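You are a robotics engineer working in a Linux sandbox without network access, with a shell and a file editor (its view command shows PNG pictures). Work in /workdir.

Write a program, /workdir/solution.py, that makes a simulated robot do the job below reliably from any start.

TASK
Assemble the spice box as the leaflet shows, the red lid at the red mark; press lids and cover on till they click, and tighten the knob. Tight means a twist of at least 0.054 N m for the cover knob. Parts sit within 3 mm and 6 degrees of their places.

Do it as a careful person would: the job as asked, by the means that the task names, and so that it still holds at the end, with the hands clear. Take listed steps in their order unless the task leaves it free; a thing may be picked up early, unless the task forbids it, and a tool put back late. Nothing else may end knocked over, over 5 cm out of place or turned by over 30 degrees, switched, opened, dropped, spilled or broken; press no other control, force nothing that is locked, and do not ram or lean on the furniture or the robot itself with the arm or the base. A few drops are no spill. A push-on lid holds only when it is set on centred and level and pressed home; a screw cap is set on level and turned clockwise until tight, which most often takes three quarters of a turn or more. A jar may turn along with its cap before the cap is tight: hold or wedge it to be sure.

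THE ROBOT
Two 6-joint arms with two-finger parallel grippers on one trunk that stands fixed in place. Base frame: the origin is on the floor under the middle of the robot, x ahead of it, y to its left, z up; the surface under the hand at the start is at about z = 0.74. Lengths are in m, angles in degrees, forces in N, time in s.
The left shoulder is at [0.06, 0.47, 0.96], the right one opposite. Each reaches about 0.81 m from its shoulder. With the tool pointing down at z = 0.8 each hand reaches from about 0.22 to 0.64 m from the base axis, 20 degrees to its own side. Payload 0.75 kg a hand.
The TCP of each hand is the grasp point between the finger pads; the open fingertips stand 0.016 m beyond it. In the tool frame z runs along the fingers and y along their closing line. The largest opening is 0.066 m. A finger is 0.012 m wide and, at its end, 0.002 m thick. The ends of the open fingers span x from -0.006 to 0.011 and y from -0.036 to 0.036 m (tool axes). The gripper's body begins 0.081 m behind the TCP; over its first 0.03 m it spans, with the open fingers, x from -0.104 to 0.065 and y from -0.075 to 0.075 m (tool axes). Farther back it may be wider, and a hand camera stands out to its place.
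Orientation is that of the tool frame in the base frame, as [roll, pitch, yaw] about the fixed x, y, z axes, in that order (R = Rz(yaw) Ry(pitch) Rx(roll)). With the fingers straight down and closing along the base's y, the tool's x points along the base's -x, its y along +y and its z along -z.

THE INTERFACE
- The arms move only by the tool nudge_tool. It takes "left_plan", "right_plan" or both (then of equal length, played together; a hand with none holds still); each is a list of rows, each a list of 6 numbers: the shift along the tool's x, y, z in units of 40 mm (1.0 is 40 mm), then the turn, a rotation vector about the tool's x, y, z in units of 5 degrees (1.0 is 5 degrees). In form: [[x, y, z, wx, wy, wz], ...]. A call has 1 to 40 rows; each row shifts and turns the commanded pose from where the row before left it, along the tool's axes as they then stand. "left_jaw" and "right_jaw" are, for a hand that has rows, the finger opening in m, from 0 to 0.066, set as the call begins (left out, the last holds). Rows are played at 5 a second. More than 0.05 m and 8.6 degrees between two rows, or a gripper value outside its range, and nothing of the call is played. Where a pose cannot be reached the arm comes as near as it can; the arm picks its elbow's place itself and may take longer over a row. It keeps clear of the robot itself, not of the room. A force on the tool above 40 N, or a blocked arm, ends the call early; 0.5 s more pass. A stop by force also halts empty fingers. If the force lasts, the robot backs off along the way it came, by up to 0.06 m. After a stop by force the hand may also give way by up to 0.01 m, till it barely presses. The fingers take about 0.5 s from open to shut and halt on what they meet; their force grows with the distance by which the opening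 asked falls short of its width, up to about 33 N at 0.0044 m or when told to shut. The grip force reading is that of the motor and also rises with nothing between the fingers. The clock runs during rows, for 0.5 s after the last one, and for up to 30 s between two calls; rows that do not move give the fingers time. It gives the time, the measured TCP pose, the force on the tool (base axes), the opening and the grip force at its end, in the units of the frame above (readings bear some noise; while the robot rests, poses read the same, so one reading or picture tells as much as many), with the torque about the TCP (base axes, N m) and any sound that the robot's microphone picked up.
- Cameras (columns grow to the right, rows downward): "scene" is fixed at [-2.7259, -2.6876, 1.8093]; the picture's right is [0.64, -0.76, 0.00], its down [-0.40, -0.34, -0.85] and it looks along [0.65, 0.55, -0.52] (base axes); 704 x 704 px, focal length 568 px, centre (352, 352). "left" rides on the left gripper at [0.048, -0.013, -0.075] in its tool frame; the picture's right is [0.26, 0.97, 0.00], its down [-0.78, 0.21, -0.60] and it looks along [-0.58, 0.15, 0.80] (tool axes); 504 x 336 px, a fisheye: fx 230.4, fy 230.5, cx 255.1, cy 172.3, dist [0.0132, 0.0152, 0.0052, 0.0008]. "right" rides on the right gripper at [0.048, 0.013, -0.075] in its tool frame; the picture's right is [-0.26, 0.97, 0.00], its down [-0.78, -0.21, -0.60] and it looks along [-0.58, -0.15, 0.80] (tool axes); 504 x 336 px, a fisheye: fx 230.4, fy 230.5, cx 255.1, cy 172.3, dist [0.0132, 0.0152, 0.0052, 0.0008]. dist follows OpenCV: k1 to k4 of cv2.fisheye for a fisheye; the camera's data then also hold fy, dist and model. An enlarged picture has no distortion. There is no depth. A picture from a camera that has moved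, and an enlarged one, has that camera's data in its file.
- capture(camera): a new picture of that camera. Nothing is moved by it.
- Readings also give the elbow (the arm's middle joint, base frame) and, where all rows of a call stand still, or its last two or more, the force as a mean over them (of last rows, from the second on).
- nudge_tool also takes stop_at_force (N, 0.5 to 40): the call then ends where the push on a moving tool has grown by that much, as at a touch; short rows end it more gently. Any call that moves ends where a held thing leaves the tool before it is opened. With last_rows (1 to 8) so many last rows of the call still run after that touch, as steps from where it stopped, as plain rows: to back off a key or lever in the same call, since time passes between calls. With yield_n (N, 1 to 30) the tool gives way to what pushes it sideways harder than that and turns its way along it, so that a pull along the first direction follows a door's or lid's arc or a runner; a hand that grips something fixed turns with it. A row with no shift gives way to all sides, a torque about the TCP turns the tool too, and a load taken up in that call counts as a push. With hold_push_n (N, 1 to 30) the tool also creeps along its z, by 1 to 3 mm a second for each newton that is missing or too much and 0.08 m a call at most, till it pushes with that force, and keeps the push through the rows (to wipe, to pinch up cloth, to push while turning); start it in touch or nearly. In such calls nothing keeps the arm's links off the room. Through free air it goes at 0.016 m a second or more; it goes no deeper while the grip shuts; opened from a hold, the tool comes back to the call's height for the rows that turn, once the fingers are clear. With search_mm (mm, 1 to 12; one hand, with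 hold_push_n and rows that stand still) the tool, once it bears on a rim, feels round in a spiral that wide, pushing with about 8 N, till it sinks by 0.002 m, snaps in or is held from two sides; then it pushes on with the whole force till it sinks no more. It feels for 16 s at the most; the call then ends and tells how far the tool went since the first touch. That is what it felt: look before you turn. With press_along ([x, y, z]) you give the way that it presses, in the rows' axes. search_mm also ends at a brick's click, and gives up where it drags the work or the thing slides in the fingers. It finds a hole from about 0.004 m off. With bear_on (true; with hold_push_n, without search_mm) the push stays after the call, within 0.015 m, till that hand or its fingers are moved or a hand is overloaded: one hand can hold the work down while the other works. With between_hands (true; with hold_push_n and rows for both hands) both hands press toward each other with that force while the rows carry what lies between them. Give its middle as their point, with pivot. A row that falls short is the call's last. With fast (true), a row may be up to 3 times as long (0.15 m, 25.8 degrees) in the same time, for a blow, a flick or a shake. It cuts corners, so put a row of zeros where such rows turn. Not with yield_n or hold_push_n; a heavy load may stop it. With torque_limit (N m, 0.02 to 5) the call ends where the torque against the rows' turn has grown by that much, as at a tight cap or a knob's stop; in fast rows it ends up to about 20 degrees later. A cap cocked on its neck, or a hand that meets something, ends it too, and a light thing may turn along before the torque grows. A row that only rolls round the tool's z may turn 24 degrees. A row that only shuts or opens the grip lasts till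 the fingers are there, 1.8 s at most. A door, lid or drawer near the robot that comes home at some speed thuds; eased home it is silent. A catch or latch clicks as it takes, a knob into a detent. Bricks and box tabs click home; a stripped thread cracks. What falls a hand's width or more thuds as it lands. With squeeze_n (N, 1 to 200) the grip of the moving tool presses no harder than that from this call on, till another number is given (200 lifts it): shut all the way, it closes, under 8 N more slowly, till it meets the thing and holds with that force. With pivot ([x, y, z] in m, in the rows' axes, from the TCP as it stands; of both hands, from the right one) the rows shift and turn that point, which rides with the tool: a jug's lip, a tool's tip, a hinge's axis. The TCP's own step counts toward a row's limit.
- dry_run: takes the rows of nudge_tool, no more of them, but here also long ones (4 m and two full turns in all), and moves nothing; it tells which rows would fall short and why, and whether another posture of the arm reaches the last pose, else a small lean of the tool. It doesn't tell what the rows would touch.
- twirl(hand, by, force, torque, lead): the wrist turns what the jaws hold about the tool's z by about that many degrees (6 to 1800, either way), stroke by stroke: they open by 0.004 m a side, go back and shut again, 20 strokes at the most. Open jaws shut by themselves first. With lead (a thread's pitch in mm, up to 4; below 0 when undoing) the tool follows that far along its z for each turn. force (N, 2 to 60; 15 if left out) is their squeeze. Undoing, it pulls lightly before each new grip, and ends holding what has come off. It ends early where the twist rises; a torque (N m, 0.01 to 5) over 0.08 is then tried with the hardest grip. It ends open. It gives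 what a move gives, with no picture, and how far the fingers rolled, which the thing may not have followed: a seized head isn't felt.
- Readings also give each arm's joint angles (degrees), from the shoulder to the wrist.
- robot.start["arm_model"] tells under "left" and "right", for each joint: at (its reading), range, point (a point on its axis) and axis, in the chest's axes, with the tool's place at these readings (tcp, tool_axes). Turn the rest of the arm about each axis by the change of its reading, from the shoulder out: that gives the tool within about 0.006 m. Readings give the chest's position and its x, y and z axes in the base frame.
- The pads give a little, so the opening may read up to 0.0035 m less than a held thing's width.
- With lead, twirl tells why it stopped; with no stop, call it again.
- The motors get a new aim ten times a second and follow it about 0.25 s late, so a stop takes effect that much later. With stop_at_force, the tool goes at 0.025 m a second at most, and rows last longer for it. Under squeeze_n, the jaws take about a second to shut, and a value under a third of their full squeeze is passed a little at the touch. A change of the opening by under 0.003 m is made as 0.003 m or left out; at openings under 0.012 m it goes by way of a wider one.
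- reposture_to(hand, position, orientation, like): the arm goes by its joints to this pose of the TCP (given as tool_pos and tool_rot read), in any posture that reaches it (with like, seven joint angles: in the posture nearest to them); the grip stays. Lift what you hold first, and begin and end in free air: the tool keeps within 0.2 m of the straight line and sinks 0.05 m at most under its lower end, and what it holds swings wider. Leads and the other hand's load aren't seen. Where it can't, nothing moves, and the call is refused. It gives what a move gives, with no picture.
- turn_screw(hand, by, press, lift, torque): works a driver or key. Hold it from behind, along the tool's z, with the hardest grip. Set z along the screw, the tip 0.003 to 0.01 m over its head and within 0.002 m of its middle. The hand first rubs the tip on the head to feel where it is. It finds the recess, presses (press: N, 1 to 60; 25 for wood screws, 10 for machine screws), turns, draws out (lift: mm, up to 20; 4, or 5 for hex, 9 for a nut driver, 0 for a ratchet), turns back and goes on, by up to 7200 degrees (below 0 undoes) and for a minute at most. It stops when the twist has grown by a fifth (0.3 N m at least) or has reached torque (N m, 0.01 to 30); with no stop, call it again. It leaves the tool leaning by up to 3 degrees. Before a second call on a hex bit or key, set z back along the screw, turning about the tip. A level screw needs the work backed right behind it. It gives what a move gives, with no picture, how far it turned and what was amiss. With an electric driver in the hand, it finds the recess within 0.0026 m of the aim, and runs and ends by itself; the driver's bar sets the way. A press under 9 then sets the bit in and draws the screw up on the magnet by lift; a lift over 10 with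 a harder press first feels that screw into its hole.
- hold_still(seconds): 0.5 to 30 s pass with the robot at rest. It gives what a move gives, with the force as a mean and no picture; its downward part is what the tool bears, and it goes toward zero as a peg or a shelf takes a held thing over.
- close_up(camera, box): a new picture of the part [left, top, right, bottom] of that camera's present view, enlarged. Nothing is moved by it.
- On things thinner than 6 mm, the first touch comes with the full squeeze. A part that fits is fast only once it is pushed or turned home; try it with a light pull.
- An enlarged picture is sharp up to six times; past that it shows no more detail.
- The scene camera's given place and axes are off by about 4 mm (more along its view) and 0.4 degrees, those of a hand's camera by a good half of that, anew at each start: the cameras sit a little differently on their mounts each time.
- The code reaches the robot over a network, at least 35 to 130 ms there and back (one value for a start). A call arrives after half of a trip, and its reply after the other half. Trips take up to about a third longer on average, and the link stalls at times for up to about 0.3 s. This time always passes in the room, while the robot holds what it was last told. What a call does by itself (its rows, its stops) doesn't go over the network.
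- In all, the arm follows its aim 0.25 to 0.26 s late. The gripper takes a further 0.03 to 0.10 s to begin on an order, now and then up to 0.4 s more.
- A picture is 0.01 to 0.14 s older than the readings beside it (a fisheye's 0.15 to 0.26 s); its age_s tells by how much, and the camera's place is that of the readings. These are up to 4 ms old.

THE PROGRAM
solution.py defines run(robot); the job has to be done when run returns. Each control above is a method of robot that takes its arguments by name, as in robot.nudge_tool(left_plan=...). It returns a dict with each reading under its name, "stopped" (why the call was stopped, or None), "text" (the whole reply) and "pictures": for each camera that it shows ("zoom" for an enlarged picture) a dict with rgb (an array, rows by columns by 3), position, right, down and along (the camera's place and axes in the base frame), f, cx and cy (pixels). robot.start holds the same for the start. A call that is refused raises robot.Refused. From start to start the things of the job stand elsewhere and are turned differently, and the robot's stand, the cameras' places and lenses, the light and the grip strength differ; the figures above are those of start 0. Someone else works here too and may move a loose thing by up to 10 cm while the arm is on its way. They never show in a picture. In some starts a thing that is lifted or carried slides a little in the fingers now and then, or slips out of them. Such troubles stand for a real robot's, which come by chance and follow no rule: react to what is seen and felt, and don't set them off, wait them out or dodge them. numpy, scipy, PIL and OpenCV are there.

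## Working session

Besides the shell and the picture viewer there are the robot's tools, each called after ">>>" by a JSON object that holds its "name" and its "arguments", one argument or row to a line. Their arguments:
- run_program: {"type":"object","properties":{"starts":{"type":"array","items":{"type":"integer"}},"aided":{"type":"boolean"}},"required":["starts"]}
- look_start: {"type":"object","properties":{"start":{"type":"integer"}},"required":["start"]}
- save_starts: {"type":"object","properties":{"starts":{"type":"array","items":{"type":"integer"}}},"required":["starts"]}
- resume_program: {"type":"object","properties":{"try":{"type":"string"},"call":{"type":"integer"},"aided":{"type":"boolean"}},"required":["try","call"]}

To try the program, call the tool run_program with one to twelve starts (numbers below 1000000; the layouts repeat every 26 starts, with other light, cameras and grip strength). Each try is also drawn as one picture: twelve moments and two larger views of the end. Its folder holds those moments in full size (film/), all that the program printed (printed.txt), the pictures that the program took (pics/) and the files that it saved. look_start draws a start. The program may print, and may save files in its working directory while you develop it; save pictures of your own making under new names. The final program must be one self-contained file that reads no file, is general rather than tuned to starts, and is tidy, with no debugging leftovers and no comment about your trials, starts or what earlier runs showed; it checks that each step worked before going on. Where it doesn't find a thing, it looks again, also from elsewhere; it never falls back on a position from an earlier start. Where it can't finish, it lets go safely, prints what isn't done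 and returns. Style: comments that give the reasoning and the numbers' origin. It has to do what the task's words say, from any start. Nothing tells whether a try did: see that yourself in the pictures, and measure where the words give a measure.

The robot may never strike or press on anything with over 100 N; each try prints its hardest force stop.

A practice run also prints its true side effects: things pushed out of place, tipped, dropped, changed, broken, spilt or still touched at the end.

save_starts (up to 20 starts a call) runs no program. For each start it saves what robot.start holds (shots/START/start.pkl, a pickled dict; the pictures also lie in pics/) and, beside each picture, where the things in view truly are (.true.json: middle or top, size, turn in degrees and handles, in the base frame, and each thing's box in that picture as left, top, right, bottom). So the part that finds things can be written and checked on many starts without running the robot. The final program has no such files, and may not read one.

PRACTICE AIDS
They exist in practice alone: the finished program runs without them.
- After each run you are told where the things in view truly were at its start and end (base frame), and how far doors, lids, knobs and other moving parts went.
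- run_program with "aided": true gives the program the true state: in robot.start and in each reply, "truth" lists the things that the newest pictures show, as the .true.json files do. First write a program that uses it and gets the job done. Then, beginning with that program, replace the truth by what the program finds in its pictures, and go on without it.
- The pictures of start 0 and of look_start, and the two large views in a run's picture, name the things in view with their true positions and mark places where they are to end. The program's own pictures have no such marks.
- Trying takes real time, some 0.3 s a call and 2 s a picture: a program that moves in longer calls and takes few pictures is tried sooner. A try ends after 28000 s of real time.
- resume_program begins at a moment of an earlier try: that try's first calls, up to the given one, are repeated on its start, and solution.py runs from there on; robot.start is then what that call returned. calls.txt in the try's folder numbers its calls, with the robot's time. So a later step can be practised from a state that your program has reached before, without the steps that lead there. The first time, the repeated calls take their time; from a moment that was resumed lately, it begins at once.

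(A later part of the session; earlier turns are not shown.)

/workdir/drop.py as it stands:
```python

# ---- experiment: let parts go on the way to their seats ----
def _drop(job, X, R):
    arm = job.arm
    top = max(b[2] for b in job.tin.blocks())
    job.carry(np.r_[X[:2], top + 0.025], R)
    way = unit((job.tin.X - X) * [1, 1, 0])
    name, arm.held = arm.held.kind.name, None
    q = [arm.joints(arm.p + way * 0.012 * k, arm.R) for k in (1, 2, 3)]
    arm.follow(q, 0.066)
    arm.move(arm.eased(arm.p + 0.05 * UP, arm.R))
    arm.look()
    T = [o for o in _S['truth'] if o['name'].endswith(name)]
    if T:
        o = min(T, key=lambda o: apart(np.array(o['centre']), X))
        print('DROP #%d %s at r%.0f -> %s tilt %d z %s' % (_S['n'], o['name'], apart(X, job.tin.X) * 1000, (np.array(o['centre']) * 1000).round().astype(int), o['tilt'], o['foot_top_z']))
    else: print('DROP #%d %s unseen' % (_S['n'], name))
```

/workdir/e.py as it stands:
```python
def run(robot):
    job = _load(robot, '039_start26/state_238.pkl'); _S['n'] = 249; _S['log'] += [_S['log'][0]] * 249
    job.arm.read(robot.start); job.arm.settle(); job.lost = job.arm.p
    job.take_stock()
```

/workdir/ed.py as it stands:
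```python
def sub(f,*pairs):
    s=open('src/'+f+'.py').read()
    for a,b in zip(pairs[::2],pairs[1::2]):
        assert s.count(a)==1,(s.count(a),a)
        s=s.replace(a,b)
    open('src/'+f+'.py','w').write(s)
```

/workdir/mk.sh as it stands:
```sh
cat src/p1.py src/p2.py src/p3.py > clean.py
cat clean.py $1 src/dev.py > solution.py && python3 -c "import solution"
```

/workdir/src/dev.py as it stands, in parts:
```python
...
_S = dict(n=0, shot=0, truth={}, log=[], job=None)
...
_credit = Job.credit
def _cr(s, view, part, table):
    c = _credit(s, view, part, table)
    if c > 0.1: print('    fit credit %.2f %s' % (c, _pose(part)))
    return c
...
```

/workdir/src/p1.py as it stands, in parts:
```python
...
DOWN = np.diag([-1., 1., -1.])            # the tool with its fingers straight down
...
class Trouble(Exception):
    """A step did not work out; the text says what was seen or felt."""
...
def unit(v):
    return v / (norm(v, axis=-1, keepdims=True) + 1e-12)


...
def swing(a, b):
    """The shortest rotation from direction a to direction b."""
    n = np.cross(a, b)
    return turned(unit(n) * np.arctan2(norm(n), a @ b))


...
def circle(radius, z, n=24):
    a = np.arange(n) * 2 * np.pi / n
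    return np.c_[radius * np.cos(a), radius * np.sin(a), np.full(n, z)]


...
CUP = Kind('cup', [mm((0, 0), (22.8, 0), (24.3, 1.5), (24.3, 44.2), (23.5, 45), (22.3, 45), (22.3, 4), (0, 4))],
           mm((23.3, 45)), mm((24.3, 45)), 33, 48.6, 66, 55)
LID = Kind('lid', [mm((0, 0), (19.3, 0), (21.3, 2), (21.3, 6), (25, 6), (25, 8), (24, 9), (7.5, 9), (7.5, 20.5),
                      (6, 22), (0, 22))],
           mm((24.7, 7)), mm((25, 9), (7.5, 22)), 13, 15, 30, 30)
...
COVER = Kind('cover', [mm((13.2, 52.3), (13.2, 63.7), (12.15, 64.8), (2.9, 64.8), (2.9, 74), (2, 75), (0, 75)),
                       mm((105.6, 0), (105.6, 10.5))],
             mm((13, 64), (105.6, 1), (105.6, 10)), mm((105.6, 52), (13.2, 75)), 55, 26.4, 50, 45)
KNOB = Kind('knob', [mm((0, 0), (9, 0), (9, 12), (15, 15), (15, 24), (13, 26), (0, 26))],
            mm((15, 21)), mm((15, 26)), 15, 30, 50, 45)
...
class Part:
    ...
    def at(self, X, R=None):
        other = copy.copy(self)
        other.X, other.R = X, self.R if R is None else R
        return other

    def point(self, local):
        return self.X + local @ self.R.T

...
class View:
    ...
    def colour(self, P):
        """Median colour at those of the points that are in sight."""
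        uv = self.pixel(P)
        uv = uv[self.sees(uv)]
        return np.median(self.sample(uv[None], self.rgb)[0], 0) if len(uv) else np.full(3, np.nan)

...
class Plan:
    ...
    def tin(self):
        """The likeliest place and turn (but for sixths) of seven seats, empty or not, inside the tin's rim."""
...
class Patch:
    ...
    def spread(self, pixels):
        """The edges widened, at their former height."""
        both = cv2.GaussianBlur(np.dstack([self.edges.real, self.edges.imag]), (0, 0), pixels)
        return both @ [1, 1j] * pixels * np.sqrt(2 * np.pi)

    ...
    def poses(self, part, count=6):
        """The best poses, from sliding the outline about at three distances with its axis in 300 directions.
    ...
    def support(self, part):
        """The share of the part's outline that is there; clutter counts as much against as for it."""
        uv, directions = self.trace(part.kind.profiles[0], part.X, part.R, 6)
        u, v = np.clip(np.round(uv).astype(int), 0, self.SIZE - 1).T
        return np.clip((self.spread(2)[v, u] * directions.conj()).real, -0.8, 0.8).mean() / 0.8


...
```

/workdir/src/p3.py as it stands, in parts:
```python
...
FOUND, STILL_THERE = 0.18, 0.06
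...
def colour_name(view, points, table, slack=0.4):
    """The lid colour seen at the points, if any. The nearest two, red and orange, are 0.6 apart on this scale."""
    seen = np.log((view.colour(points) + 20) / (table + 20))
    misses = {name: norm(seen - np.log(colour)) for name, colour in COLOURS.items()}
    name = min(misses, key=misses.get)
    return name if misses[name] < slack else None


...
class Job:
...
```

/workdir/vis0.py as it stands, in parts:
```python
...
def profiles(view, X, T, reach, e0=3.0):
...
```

View /workdir/v/a.jpg

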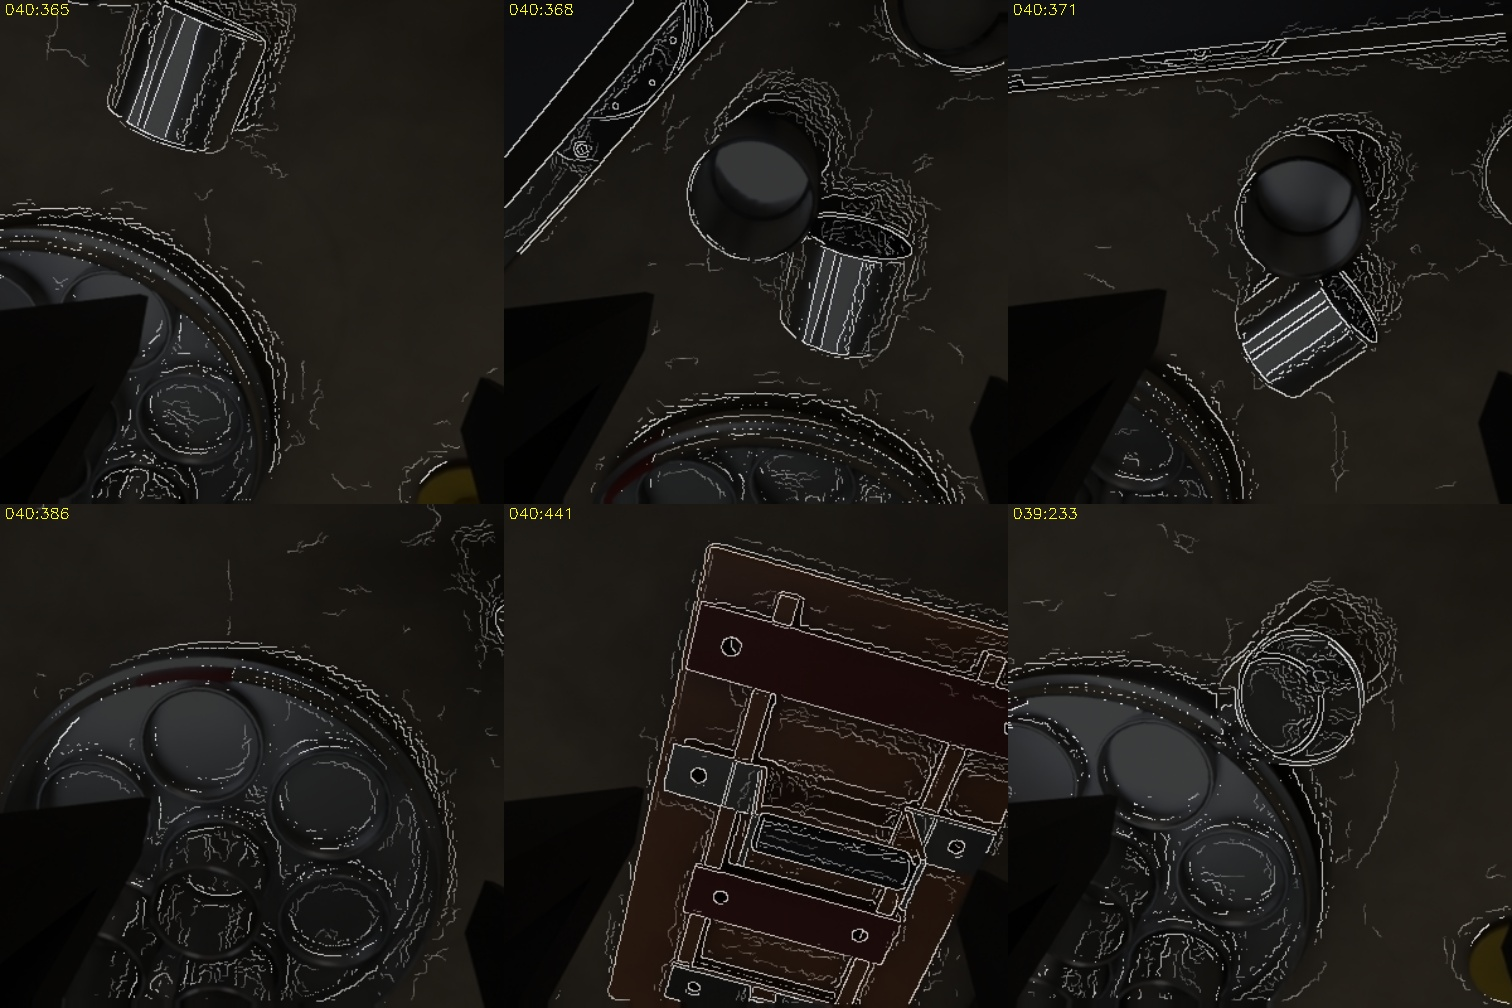

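```bash
cd /workdir && cat > /tmp/e7.py <<'EOF'
from ed import sub
sub('p1',"""

POWER = 0.75
""","","len(cells) ** POWER","len(cells) ** 0.7","def poses(self, part, count=6):","def poses(self, part, count=5):",
"""            R = swing(ahead, rays[cell]) @ R
            yield part.at(eye + distance * rays[cell] - R @ centre, R)
""","""            R = swing(ahead, rays[cell]) @ R
            for R in (R, R @ DOWN):       # end for end it looks much the same
                yield part.at(eye + distance * rays[cell] - R @ centre, R)
""")
sub('p3',"""        colour = 'black' if part.kind is KNOB else part.colour
        if colour and colour_name(patch.view, (hull + middle) / 2, table, 0.7) != colour:
            return 0.
        return patch.support(part)
""","""        body = part.point(np.vstack([circle(radius / 2, z) for radius, z in part.kind.profiles[0]]))
        if part.kind in (LID, KNOB):
            fitting = colour_name(patch.view, body, table, 0.7) == (part.colour or 'black')
        else:                             # steel is no more colourful than the table that it mirrors
            fitting = np.ptp(np.log(patch.view.colour(body) + 20)) < np.ptp(np.log(table + 20)) + 0.15
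        return fitting * (patch.support(part) + part.score) / 2
""",
"if credit > 2 * STILL_THERE:","if credit > 0.3:","if credit > FOUND and norm","if credit > 0.37 and norm")
sub('dev',"""def _cr(s, view, part, table):
    c = _credit(s, view, part, table)
    if c > 0.1:""","""def _cr(s, view, part, table):
    c = _credit(s, view, part, table)
    if c > 0.25:""","if r[1] > .1 else","if r[1] > .25 else")
EOF
PYTHONPATH=. python3 /tmp/e7.py; sh mk.sh; python3 t40.py 040:365 040:368 040:371 040:386 040:441 039:233 | sed -E 's/0\.00\/[^;]*;?//g'
cat drop.py > e.py; cat >> e.py <<'EOF'
_install = Job.install
_rng = [None]
def _inst(self, seat, entry, home, R):
    kind = self.arm.held.kind
    key = (len(self.tin.contents))
    if key in _rng[1]:
        _rng[1].remove(key)
        way = unit((self.arm.p - self.tin.X) * [1, 1, 0])
        r = _rng[0].uniform(*{CUP: (0.03, 0.15), LID: (0.0, 0.13), COVER: (0.03, 0.2), KNOB: (0.03, 0.16)}[kind])
        try: _drop(self, self.tin.X + r * way, R)
        except Trouble as t: print('drop trouble', t)
        raise Trouble('test drop')
    return _install(self, seat, entry, home, R)
Job.install = _inst
_rounds = Job.rounds
def _r1(self):
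    for k, _ in enumerate(_rounds(self)):
        if k == 8 and self.ground and _S.get('quick'): return
        yield
Job.rounds = _r1
_search = Job.search
def _se(self, X, turn):
    _S['searches'] = _S.get('searches', 0) + 1
    if _S['searches'] > 16: raise SystemError('gave up searching')
    return _search(self, X, turn)
Job.search = _se
_su = Job.stand_up
def _su2(self, part):
    _S['searches'] = 0
    return _su(self, part)
Job.stand_up = _su2
def run(robot):
    g = np.random.default_rng(int(robot.start['left_joint angles'][0] * 1000) % 99991 + 1)
    _rng[:] = [g, {int(g.integers(0, 4)), int(g.integers(4, 7)), int(g.integers(7, 10)), int(g.integers(10, 14)), 14, 15}]
    _S['quick'] = True
    Job(robot).run()
EOF
sh mk.sh e.py
```

```text
040:365 ([0.3, 0.168, 0.764], 90) 3s 0.50/0.77/0.22 d4 t91; 0.47/0.75/0.20 d7 t92; 0.24/0.42/0.07 d16 t28;      0.16/0.24/0.09 d50 t87; 
040:368 ([0.3, 0.168, 0.764], 90) 3s 0.19/0.31/0.08 d105 t51; 0.20/0.32/0.08 d105 t131; 0.18/0.29/0.07 d117 t34; 0.16/0.26/0.05 d114 t142; 0.17/0.24/0.11 d112 t40; 0.19/0.25/0.12 d110 t139; 0.53/0.72/0.33 d2 t91; 0.50/0.68/0.32 d5 t88; 0.19/0.28/0.09 d107 t52; 0.19/0.30/0.08 d106 t130
040:371 ([0.3, 0.168, 0.764], 90) 3s 0.52/0.72/0.32 d4 t91; 0.56/0.73/0.38 d5 t89; 0.27/0.37/0.18 d36 t68; 0.27/0.38/0.15 d32 t111; 0.13/0.17/0.08 d20 t111; 0.23/0.29/0.18 d38 t64;  0.15/0.22/0.07 d57 t113; 0.33/0.42/0.23 d102 t86; 0.23/0.33/0.13 d97 t95
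040:386 ([0.3, 0.168, 0.764], 90) 3s     0.12/0.12/0.11 d110 t72; 0.11/0.17/0.05 d106 t84; 0.02/0.03/0.01 d95 t97;  0.17/0.26/0.08 d58 t96; 0.13/0.16/0.09 d62 t84
040:441 ([0.3, 0.168, 0.764], 90) 3s          0.44/0.68/0.20 d319 t83
039:233 ([0.374, 0.144, 0.77], 28) 3s 0.61/0.92/0.31 d7 t161; 0.61/0.82/0.40 d1 t28;        
```

```bash
cd /workdir && PYTHONPATH=. python3 - <<'EOF'
from ed import sub
sub('p1','''        """The edges widened, at their former height."""
        both = cv2.GaussianBlur(np.dstack([self.edges.real, self.edges.imag]), (0, 0), pixels)
        return both @ [1, 1j] * pixels * np.sqrt(2 * np.pi)
''','''        """The edges widened; a clear one has strength 1 (3 times the blur restores it), and so has a bunch of them."""
        edges = cv2.GaussianBlur(np.dstack([self.edges.real, self.edges.imag]), (0, 0), pixels) @ [1, 1j] * 3 * pixels
        return edges / np.maximum(1, abs(edges))
''',"np.clip((self.spread(2)[v, u] * directions.conj()).real, -0.8, 0.8).mean() / 0.8","(self.spread(2)[v, u] * directions.conj()).real.mean()")
sub('p3',"fitting * (patch.support(part) + part.score) / 2","fitting * (patch.support(part) / 2 + part.score)","if credit > 0.3:","if credit > 0.42:","if credit > 0.37 and norm","if credit > 0.5 and norm")
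sub('dev',"if c > 0.25:","if c > 0.35:","if r[1] > .25 else","if r[1] > .4 else")
EOF
sh mk.sh e.py; python3 t40.py 040:365 040:368 040:371 040:386 040:441 039:233 | sed -E 's/0\.[012][0-9]\/[0-9.-]*\/[^;]*;?//g'
```

```text
040:365 ([0.3, 0.168, 0.764], 90) 3s 0.33/0.53/0.06 d8 t178; 0.30/0.43/0.08 d10 t7;        
040:368 ([0.3, 0.168, 0.764], 90) 3s 0.64/0.65/0.32 d5 t88; 0.69/0.70/0.34 d2 t91;  0.32/0.37/0.13 d37 t135;      
040:371 ([0.3, 0.168, 0.764], 90) 3s 0.68/0.72/0.32 d4 t91; 0.73/0.70/0.38 d5 t88;     0.32/0.27/0.18 d69 t157;   
040:386 ([0.3, 0.168, 0.764], 90) 3s          
040:441 ([0.3, 0.168, 0.764], 90) 3s  0.53/0.66/0.20 d319 t83;        
039:233 ([0.374, 0.144, 0.77], 28) 3s 0.85/0.90/0.40 d10 t167; 0.53/0.67/0.20 d6 t24; 0.58/0.75/0.21 d12 t168; 0.45/0.59/0.16 d10 t11;      
```

>>> {"name": "run_program", "arguments": {
  "starts": [31,34,36,38,55],
  "aided": true
}}

```text
start 31: the program ran to its end; ended at 1535 s after 920 calls; force stops 0; side effects: none; picture: runs/041_start31/film.png
truly, at the start (base frame, m): spice tin middle [0.43, 0.048, 0.756], turned -90.0 degrees; spice cup middle [0.301, 0.211, 0.762], turned 67.0 degrees; spice cup middle [0.519, 0.427, 0.762], turned 1.0 degrees; spice cup middle [0.342, 0.316, 0.762], turned -34.0 degrees; spice cup middle [0.442, 0.202, 0.762], turned 175.0 degrees; spice cup middle [0.446, 0.44, 0.762], turned 167.0 degrees; spice cup middle [0.513, 0.208, 0.762], turned -178.0 degrees; spice cup middle [0.604, 0.421, 0.762], turned -79.0 degrees; red cup lid middle [0.598, -0.045, 0.751], turned -96.0 degrees; yellow cup lid middle [0.627, 0.266, 0.751], turned -75.0 degrees; green cup lid middle [0.667, -0.256, 0.751], turned 35.0 degrees; black cup lid middle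 [0.605, 0.044, 0.751], turned -120.0 degrees; white cup lid middle [0.466, 0.333, 0.751], turned 150.0 degrees; blue cup lid middle [0.59, 0.155, 0.751], turned -88.0 degrees; orange cup lid middle [0.579, -0.148, 0.751], turned 48.0 degrees; clear cover middle [0.399, -0.192, 0.777], turned -85.0 degrees
truly, at the end (base frame, m): spice tin middle [0.423, 0.055, 0.756], turned -91.0 degrees; spice cup middle [0.39, 0.0, 0.766], turned 49.0 degrees; spice cup middle [0.487, 0.054, 0.766], turned -29.0 degrees; spice cup middle [0.391, 0.112, 0.771], turned -60.0 degrees; spice cup middle [0.422, 0.055, 0.766], turned 158.0 degrees; spice cup middle [0.455, 0.11, 0.766], turned 104.0 degrees; spice cup middle [0.454, -0.001, 0.766], turned 105.0 degrees; spice cup middle [0.359, 0.056, 0.766], turned -126.0 degrees; red cup lid middle [0.359, 0.056, 0.794], turned -98.0 degrees; yellow cup lid middle [0.39, 0.0, 0.794], turned -111.0 degrees; green cup lid middle [0.454, -0.001, 0.794], turned 61.0 degrees; black cup lid middle [0.487, 0.054, 0.794], turned -115.0 degrees; white cup lid middle [0.455, 0.11, 0.794], turned 126.0 degrees; blue cup lid middle [0.388, 0.117, 0.798], turned -99.0 degrees; orange cup lid middle [0.422, 0.055, 0.794], turned 69.0 degrees; clear cover middle [0.423, 0.055, 0.798], turned 4.0 degrees
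outer cup 1: test drop
outer cup 5: test drop
the black lid: test drop
the red lid: test drop
the cover: test drop
the cover: the tin is not to be seen where it was
the knob: test drop
Traceback (most recent call last):
calls 920 cpu 212

start 34: the program ran to its end; ended at 866 s after 561 calls; force stops 0; side effects: none; picture: runs/041_start34/film.png
truly, at the start (base frame, m): spice tin middle [0.421, 0.063, 0.756], turned -92.0 degrees; spice cup middle [0.435, 0.225, 0.762], turned 36.0 degrees; spice cup middle [0.347, 0.294, 0.762], turned -84.0 degrees; spice cup middle [0.364, 0.377, 0.762], turned 106.0 degrees; spice cup middle [0.582, 0.387, 0.762], turned -77.0 degrees; spice cup middle [0.497, 0.307, 0.762], turned -84.0 degrees; spice cup middle [0.513, 0.231, 0.762], turned 94.0 degrees; spice cup middle [0.47, 0.429, 0.762], turned 88.0 degrees; red cup lid middle [0.602, -0.033, 0.751], turned -92.0 degrees; yellow cup lid middle [0.586, 0.232, 0.751], turned 7.0 degrees; green cup lid middle [0.603, -0.202, 0.751], turned -4.0 degrees; black cup lid middle [0.601, 0.064, 0.751], turned 165.0 degrees; white cup lid middle [0.716, 0.287, 0.751], turned -93.0 degrees; blue cup lid middle [0.599, 0.149, 0.751], turned -95.0 degrees; orange cup lid middle [0.612, -0.115, 0.751], turned -64.0 degrees; clear cover middle [0.408, -0.196, 0.777], turned -80.0 degrees
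truly, at the end (base frame, m): spice tin middle [0.423, 0.059, 0.756], turned -92.0 degrees; spice cup middle [0.454, 0.002, 0.766], turned 37.0 degrees; spice cup middle [0.423, 0.058, 0.766], turned -141.0 degrees; spice cup middle [0.456, 0.113, 0.766], turned 51.0 degrees; spice cup middle [0.393, 0.114, 0.766], turned -129.0 degrees; spice cup middle [0.39, 0.004, 0.766], turned -119.0 degrees; spice cup middle [0.486, 0.057, 0.766], turned 106.0 degrees; spice cup middle [0.359, 0.061, 0.766], turned 37.0 degrees; red cup lid middle [0.602, -0.033, 0.751], turned -92.0 degrees; yellow cup lid middle [0.586, 0.232, 0.751], turned 7.0 degrees; green cup lid middle [0.603, -0.202, 0.751], turned -4.0 degrees; black cup lid middle [0.335, 0.194, 0.751], turned -133.0 degrees; white cup lid middle [0.456, 0.113, 0.794], turned -100.0 degrees; blue cup lid middle [0.599, 0.149, 0.751], turned -95.0 degrees; orange cup lid middle [0.612, -0.115, 0.751], turned -64.0 degrees; clear cover middle [0.408, -0.196, 0.777], turned -80.0 degrees
the centre cup: test drop
outer cup 5: test drop
the black lid: test drop
Traceback (most recent call last):
calls 561 cpu 163

start 36: the program ran to its end; ended at 527 s after 343 calls; force stops 0; side effects: none; picture: runs/041_start36/film.png
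truly, at the start (base frame, m): spice tin middle [0.441, -0.042, 0.756], turned -90.0 degrees; spice cup middle [0.319, 0.109, 0.762], turned -89.0 degrees; spice cup middle [0.335, 0.196, 0.762], turned -72.0 degrees; spice cup middle [0.478, 0.222, 0.762], turned -116.0 degrees; spice cup middle [0.448, 0.138, 0.762], turned -73.0 degrees; spice cup middle [0.533, 0.121, 0.762], turned 10.0 degrees; spice cup middle [0.47, 0.323, 0.762], turned 123.0 degrees; spice cup middle [0.363, 0.295, 0.762], turned 10.0 degrees; red cup lid middle [0.642, -0.139, 0.751], turned -79.0 degrees; yellow cup lid middle [0.643, 0.123, 0.751], turned -103.0 degrees; green cup lid middle [0.729, -0.336, 0.751], turned 88.0 degrees; black cup lid middle [0.602, -0.033, 0.751], turned -80.0 degrees; white cup lid middle [0.615, 0.323, 0.751], turned -54.0 degrees; blue cup lid middle [0.617, 0.036, 0.751], turned -90.0 degrees; orange cup lid middle [0.639, -0.238, 0.751], turned 27.0 degrees; clear cover middle [0.435, -0.279, 0.777], turned -92.0 degrees
truly, at the end (base frame, m): spice tin middle [0.442, -0.04, 0.756], turned -90.0 degrees; spice cup middle [0.441, -0.04, 0.766], turned -107.0 degrees; spice cup middle [0.304, 0.026, 0.765], turned -42.0 degrees; spice cup middle [0.478, 0.222, 0.762], turned -116.0 degrees; spice cup middle [0.448, 0.138, 0.762], turned -73.0 degrees; spice cup middle [0.588, 0.169, 0.762], turned 10.0 degrees; spice cup middle [0.47, 0.323, 0.762], turned 123.0 degrees; spice cup middle [0.363, 0.295, 0.762], turned 10.0 degrees; red cup lid middle [0.642, -0.139, 0.751], turned -79.0 degrees; yellow cup lid middle [0.643, 0.123, 0.751], turned -103.0 degrees; green cup lid middle [0.729, -0.336, 0.751], turned 88.0 degrees; black cup lid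 middle [0.602, -0.033, 0.751], turned -80.0 degrees; white cup lid middle [0.615, 0.323, 0.751], turned -54.0 degrees; blue cup lid middle [0.617, 0.036, 0.751], turned -90.0 degrees; orange cup lid middle [0.639, -0.238, 0.751], turned 27.0 degrees; clear cover middle [0.435, -0.279, 0.777], turned -92.0 degrees
outer cup 1: the cup is not to be seen where it was
Traceback (most recent call last):
calls 343 cpu 141

start 38: the program ran to its end; ended at 504 s after 354 calls; force stops 0; side effects: none; picture: runs/041_start38/film.png
truly, at the start (base frame, m): spice tin middle [0.449, -0.049, 0.756], turned -88.0 degrees; spice cup middle [0.295, 0.1, 0.762], turned 103.0 degrees; spice cup middle [0.304, 0.206, 0.762], turned -68.0 degrees; spice cup middle [0.708, 0.265, 0.762], turned 20.0 degrees; spice cup middle [0.4, 0.125, 0.762], turned 83.0 degrees; spice cup middle [0.497, 0.227, 0.762], turned -148.0 degrees; spice cup middle [0.589, 0.319, 0.762], turned 22.0 degrees; spice cup middle [0.399, 0.253, 0.762], turned -162.0 degrees; red cup lid middle [0.626, -0.114, 0.751], turned -97.0 degrees; green cup lid middle [0.601, -0.272, 0.751], turned 96.0 degrees; black cup lid middle [0.601, -0.036, 0.751], turned -92.0 degrees; white cup lid middle [0.504, 0.121, 0.751], turned 141.0 degrees; orange cup lid middle [0.602, -0.182, 0.751], turned -90.0 degrees; clear cover middle [0.402, -0.289, 0.777], turned -86.0 degrees; drum handle middle [0.445, 0.47, 0.778], turned -90.0 degrees; long rubber pad middle [0.385, 0.47, 0.757], turned -90.0 degrees
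truly, at the end (base frame, m): spice tin middle [0.45, -0.047, 0.756], turned -88.0 degrees; spice cup middle [0.449, -0.047, 0.766], turned 83.0 degrees; spice cup middle [0.422, 0.006, 0.773], turned -142.0 degrees; spice cup middle [0.708, 0.265, 0.762], turned 20.0 degrees; spice cup middle [0.483, -0.101, 0.766], turned 92.0 degrees; spice cup middle [0.515, -0.046, 0.766], turned -118.0 degrees; spice cup middle [0.589, 0.319, 0.762], turned 22.0 degrees; spice cup middle [0.399, 0.253, 0.762], turned -162.0 degrees; red cup lid middle [0.626, -0.114, 0.751], turned -97.0 degrees; yellow cup lid middle [0.589, 0.129, 0.751], turned 153.0 degrees; green cup lid middle [0.601, -0.272, 0.751], turned 96.0 degrees; black cup lid middle [0.601, -0.036, 0.751], turned -92.0 degrees; white cup lid middle [0.504, 0.121, 0.751], turned 141.0 degrees; blue cup lid middle [0.602, 0.052, 0.751], turned -90.0 degrees; orange cup lid middle [0.602, -0.182, 0.751], turned -90.0 degrees; clear cover middle [0.402, -0.289, 0.777], turned -86.0 degrees
outer cup 3: test drop
outer cup 3: there is no way to take up the fallen cup
Traceback (most recent call last):
calls 354 cpu 119

start 55: the program ran to its end; ended at 1123 s after 700 calls; force stops 0; side effects: none; picture: runs/041_start55/film.png
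truly, at the start (base frame, m): spice tin middle [0.458, -0.044, 0.756], turned -92.0 degrees; spice cup middle [0.326, 0.338, 0.762], turned -81.0 degrees; spice cup middle [0.436, 0.154, 0.762], turned 53.0 degrees; spice cup middle [0.58, 0.285, 0.762], turned 97.0 degrees; spice cup middle [0.528, 0.128, 0.762], turned 53.0 degrees; spice cup middle [0.579, 0.215, 0.762], turned 93.0 degrees; spice cup middle [0.455, 0.288, 0.762], turned 125.0 degrees; spice cup middle [0.342, 0.178, 0.762], turned -41.0 degrees; red cup lid middle [0.631, -0.129, 0.751], turned -162.0 degrees; yellow cup lid middle [0.617, 0.112, 0.751], turned -84.0 degrees; green cup lid middle [0.689, -0.335, 0.751], turned -132.0 degrees; black cup lid middle [0.609, -0.039, 0.751], turned -99.0 degrees; white cup lid middle [0.655, 0.252, 0.751], turned -21.0 degrees; blue cup lid middle [0.623, 0.032, 0.751], turned -90.0 degrees; orange cup lid middle [0.591, -0.263, 0.751], turned -113.0 degrees; clear cover middle [0.409, -0.304, 0.777], turned -100.0 degrees
truly, at the end (base frame, m): spice tin middle [0.458, -0.044, 0.756], turned -93.0 degrees; spice cup middle [0.431, 0.007, 0.773], turned -124.0 degrees; spice cup middle [0.522, -0.048, 0.766], turned 85.0 degrees; spice cup middle [0.423, -0.097, 0.766], turned 79.0 degrees; spice cup middle [0.487, -0.1, 0.766], turned 56.0 degrees; spice cup middle [0.493, 0.01, 0.766], turned 53.0 degrees; spice cup middle [0.395, -0.041, 0.766], turned 93.0 degrees; spice cup middle [0.458, -0.043, 0.766], turned -73.0 degrees; red cup lid middle [0.631, -0.129, 0.751], turned -162.0 degrees; yellow cup lid middle [0.617, 0.112, 0.751], turned -84.0 degrees; green cup lid middle [0.689, -0.335, 0.751], turned -132.0 degrees; black cup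 lid middle [0.609, -0.039, 0.751], turned -99.0 degrees; white cup lid middle [0.655, 0.252, 0.751], turned -21.0 degrees; blue cup lid middle [0.352, -0.167, 0.751], turned -108.0 degrees; orange cup lid middle [0.591, -0.263, 0.751], turned -113.0 degrees; clear cover middle [0.409, -0.304, 0.777], turned -100.0 degrees
the centre cup: test drop
the centre cup: the cup left the fingers
the centre cup: the left arm cannot reach [0.6 0.0 0.9]
outer cup 6: test drop
outer cup 6: there is no way to take up the fallen cup
Traceback (most recent call last):
calls 700 cpu 321
```

```bash
cd /workdir; cat > o2.py <<'EOF'
# recovery events only
import sys,glob,re
for d in sorted(glob.glob('runs/'+sys.argv[1]+'*')):
    out='\n== '+d[5:]; last=''
    for l in open(d+'/out.txt'):
        s=re.sub(r' +',' ',l.strip()).replace('[ ','[')
        if s.startswith(('DROP','STANDUP','SystemError','The spice','Not done')) or (l[0].islower() and 'test drop' not in s and not s.startswith('calls')) or re.match(r'\w*Error',s): out+='\n'+s[:120]
        elif s.startswith('seek'):
            m=re.match(r'seek (#\d+) \[.*?\]/(\d+): (\S+) ?(.*)',s)
            out+=' |%s%s %s'%(m[1],'' if m[2]=='0' else '*',m[3])+(' '+re.sub(r'^\w+ | axis| \S+$','',m[4]) if m[4] and float(m[3])>.42 else '')
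        elif s.startswith('set_down'): out+=' |'+s[9:]
        elif s.startswith('SURVEYED'): out+=' |S'+s[9:].replace('missing ','').replace("'",'').replace(', None','')
        elif 'stopped in' in s and 'torque' not in s: out+=' |'+s[:70]
    print(out)
EOF
python3 o2.py 041
```

```text
== 041_start31 |S#74 []
DROP #107 spice cup at r141 -> [510 175 762] tilt 0 z [0.74, 0.785] |S#149 []
DROP #262 spice cup at r116 -> [387 170 762] tilt 0 z [0.74, 0.785] |S#294 []
DROP #374 black cup lid at r29 -> [461 51 800] tilt 0 z [0.789, 0.811] |S#405 [(lid, black)] |#406 0.64 [460 54 798] [0 1 100] |#409* 0.73 [460 54 797] [0 1 100]
STANDUP #411 black [460 54 797] axis [0 1 100] 0.43 |left [296.6 -28.2 740.0] 10/0 lean 0 |S#450 []
DROP #579 red cup lid at r47 -> [468 26 803] tilt 0 z [0.792, 0.814] |S#604 [(lid, red)] |#605 0.85 [468 29 803] [0 1 100] |#608* 0.82 [468 29 804] [0 0 100]
STANDUP #610 red [468 29 804] axis [0 0 100] 0.55 |left [281.8 -74.3 740.0] 20/-10 lean 0 |S#640 []
DROP #677 clear cover at r90 -> [423 11 809] tilt 18 z [0.726, 0.891] |S#713 [(cover)] |#714 0.50 [419 6 832] [37 41 -83] |#717* 0.76 [422 10 822] [-2 -30 95]
STANDUP #719 cover [422 10 822] axis [-2 -30 95] 0.37 |right [279.0 -131.5 740.0] -0/0 lean 1 |S#749 []
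the cover: the tin is not to be seen where it was |left [279.4 -136.0 738.8] 25/0 lean 1 |S#798 []
DROP #838 knob unseen |S#865 [(knob)] |#866 0.00 |#869 0.00 |#872 0.00 |#876 0.31 |#880 0.00 |#884 0.00 |#887 0.00 |#891 0.21 |#894 0.00 |#897 0.00 |#901 0.00 |#904 0.28 |#908 0.21 |#912 0.00 |#915 0.18 |#918 0.30
SystemError: gave up searching

== 041_start34 |S#69 []
DROP #82 spice cup at r78 -> [429 134 776] tilt 0 z [0.754, 0.799] |S#131 [(cup)] |#133 0.70 [428 133 772] [0 1 100] |#136* 0.75 [428 134 773] [0 0 100]
STANDUP #138 cup [428 134 773] axis [0 0 100] 0.41 |left [320.2 -56.1 740.0] 10/0 lean 0 |S#187 []
DROP #324 cup unseen |S#357 []
DROP #435 black cup lid at r29 -> [482 50 787] tilt 180 z [0.776, 0.798] |S#465 [(lid, black)] |#466 0.56 [479 49 792] [-1 4 -100] |#469* 0.63 [481 50 786] [0 -1 -100]
STANDUP #471 black [481 50 786] axis [0 -1 -100] 0.38 |left [321.7 177.7 740.0] 60/-70 lean 79 |S#512 [(lid, black)] |#514 0.32 |#517 0.00 |#520 0.25 |#523 0.00 |#526 0.00 |#529 0.38 |#532 0.00 |#535 0.00 |#538 0.00 |#541 0.00 |#544 0.00 |#547 0.00 |#550 0.00 |#553 0.00 |#556 0.00 |#559 0.00
SystemError: gave up searching

== 041_start36 |S#107 []
outer cup 1: the cup is not to be seen where it was |S#186 [(cup)] |#188 0.34 |#191 0.35 |#194 0.00 |#197 0.26 |#200 0.25 |#203 0.22 |#206 0.00 |#209 0.35 |#212 0.00 |#215 0.82 [333 193 770] [1 1 -100] |#218* 0.84 [334 192 769] [1 1 -100]
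STANDUP #220 cup [334 192 769] axis [1 1 -100] 0.38 |left [310.2 34.4 740.0] 60/-70 lean 78 |S#289 [(cup)] |#290 0.79 [299 19 766] [65 76 -1] |#293* 0.00 |#296 0.00 |#299 0.26 |#302 0.00 |#306 0.00 |#310 0.44 [207 -79 776] [-94 2 -34] |#313* 0.37 |#316 0.36 |#320 0.65 [206 224 760] [-100 -2 -6] |#323* 0.00 |#326 0.29 |#329 0.26 |#333 0.29 |#337 0.30 |#341 0.50 [204 -201 770] [-100 -2 -8]
SystemError: gave up searching

== 041_start38 |S#110 []
DROP #185 spice cup at r91 -> [422 6 773] tilt 75 z [0.737, 0.808] |S#238 [(cup)] |#239 0.78 [419 8 771] [53 -80 27] |#242* 0.60 [426 8 777] [-76 -59 -29]
STANDUP #244 cup [426 8 777] axis [-76 -59 -29] 0.31
outer cup 3: there is no way to take up the fallen cup |S#300 [(cup)] |#301 0.36 |#304 0.32 |#307 0.00 |#310 0.28 |#314 0.35 |#318 0.00 |#321 0.00 |#325 0.21 |#328 0.00 |#331 0.00 |#335 0.24 |#338 0.45 [198 7 768] [97 1 23] |#341* 0.29 |#345 0.00 |#349 0.29 |#352 0.25
SystemError: gave up searching

== 041_start55 |S#99 []
DROP #111 spice cup at r117 -> [507 80 770] tilt 28 z [0.735, 0.806] |S#165 [(cup), (cup)] |#166 0.52 [509 70 782] [-88 47 -3] |#169* 0.71 [508 75 769] [20 45 87]
STANDUP #171 cup [508 75 769] axis [20 45 87] 0.36 |#179 stopped in row 5 (left hand): the held thing left the tool
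the centre cup: the cup left the fingers |S#227 [(cup), (lid, blue)] |#228 0.26 |#231 0.33 |#234 0.90 [625 30 751] [1 0 100] |#237* 0.93 [625 31 751] [0 0 100]
STANDUP #239 blue [625 31 751] axis [0 0 100] 0.47
the centre cup: the left arm cannot reach [0.6 0.0 0.9] |left [358.4 -164.4 740.0] 40/10 lean 0 |S#302 [(cup)] |#303 0.26 |#306 0.20 |#309 0.00 |#312 0.34 |#316 0.32 |#320 0.00 |#323 0.30 |#327 0.90 [342 177 759] [0 0 100] |#330* 0.89 [343 177 758] [-1 0 100]
STANDUP #332 cup [343 177 758] axis [-1 0 100] 0.43 |left [312.9 7.4 740.0] 10/0 lean 0 |S#389 []
DROP #552 spice cup at r90 -> [431 7 773] tilt 75 z [0.739, 0.807] |S#596 [(cup), (lid, black), (lid, blue)] |#597 0.62 [435 1 776] [-12 95 -27] |#600* 0.53 [433 10 773] [12 -96 26]
STANDUP #602 cup [433 10 773] axis [12 -96 26] 0.27
outer cup 6: there is no way to take up the fallen cup |S#645 [(cup), (lid, blue)] |#646 0.71 [431 12 773] [13 -97 23] |#649* 0.49 [426 7 771] [94 21 29] |#652 0.27 |#655 0.14 |#659 0.20 |#663 0.00 |#667 1.10 [356 -171 751] [0 0 100] |#670* 0.48 [354 -184 780] [1 -6 -100] |#673 0.37 |#677 0.00 |#680 0.00 |#683 0.00 |#687 0.30 |#690 0.00 |#694 0.00 |#698 0.89 [356 -170 752] [0 -1 100]
SystemError: gave up searching
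```

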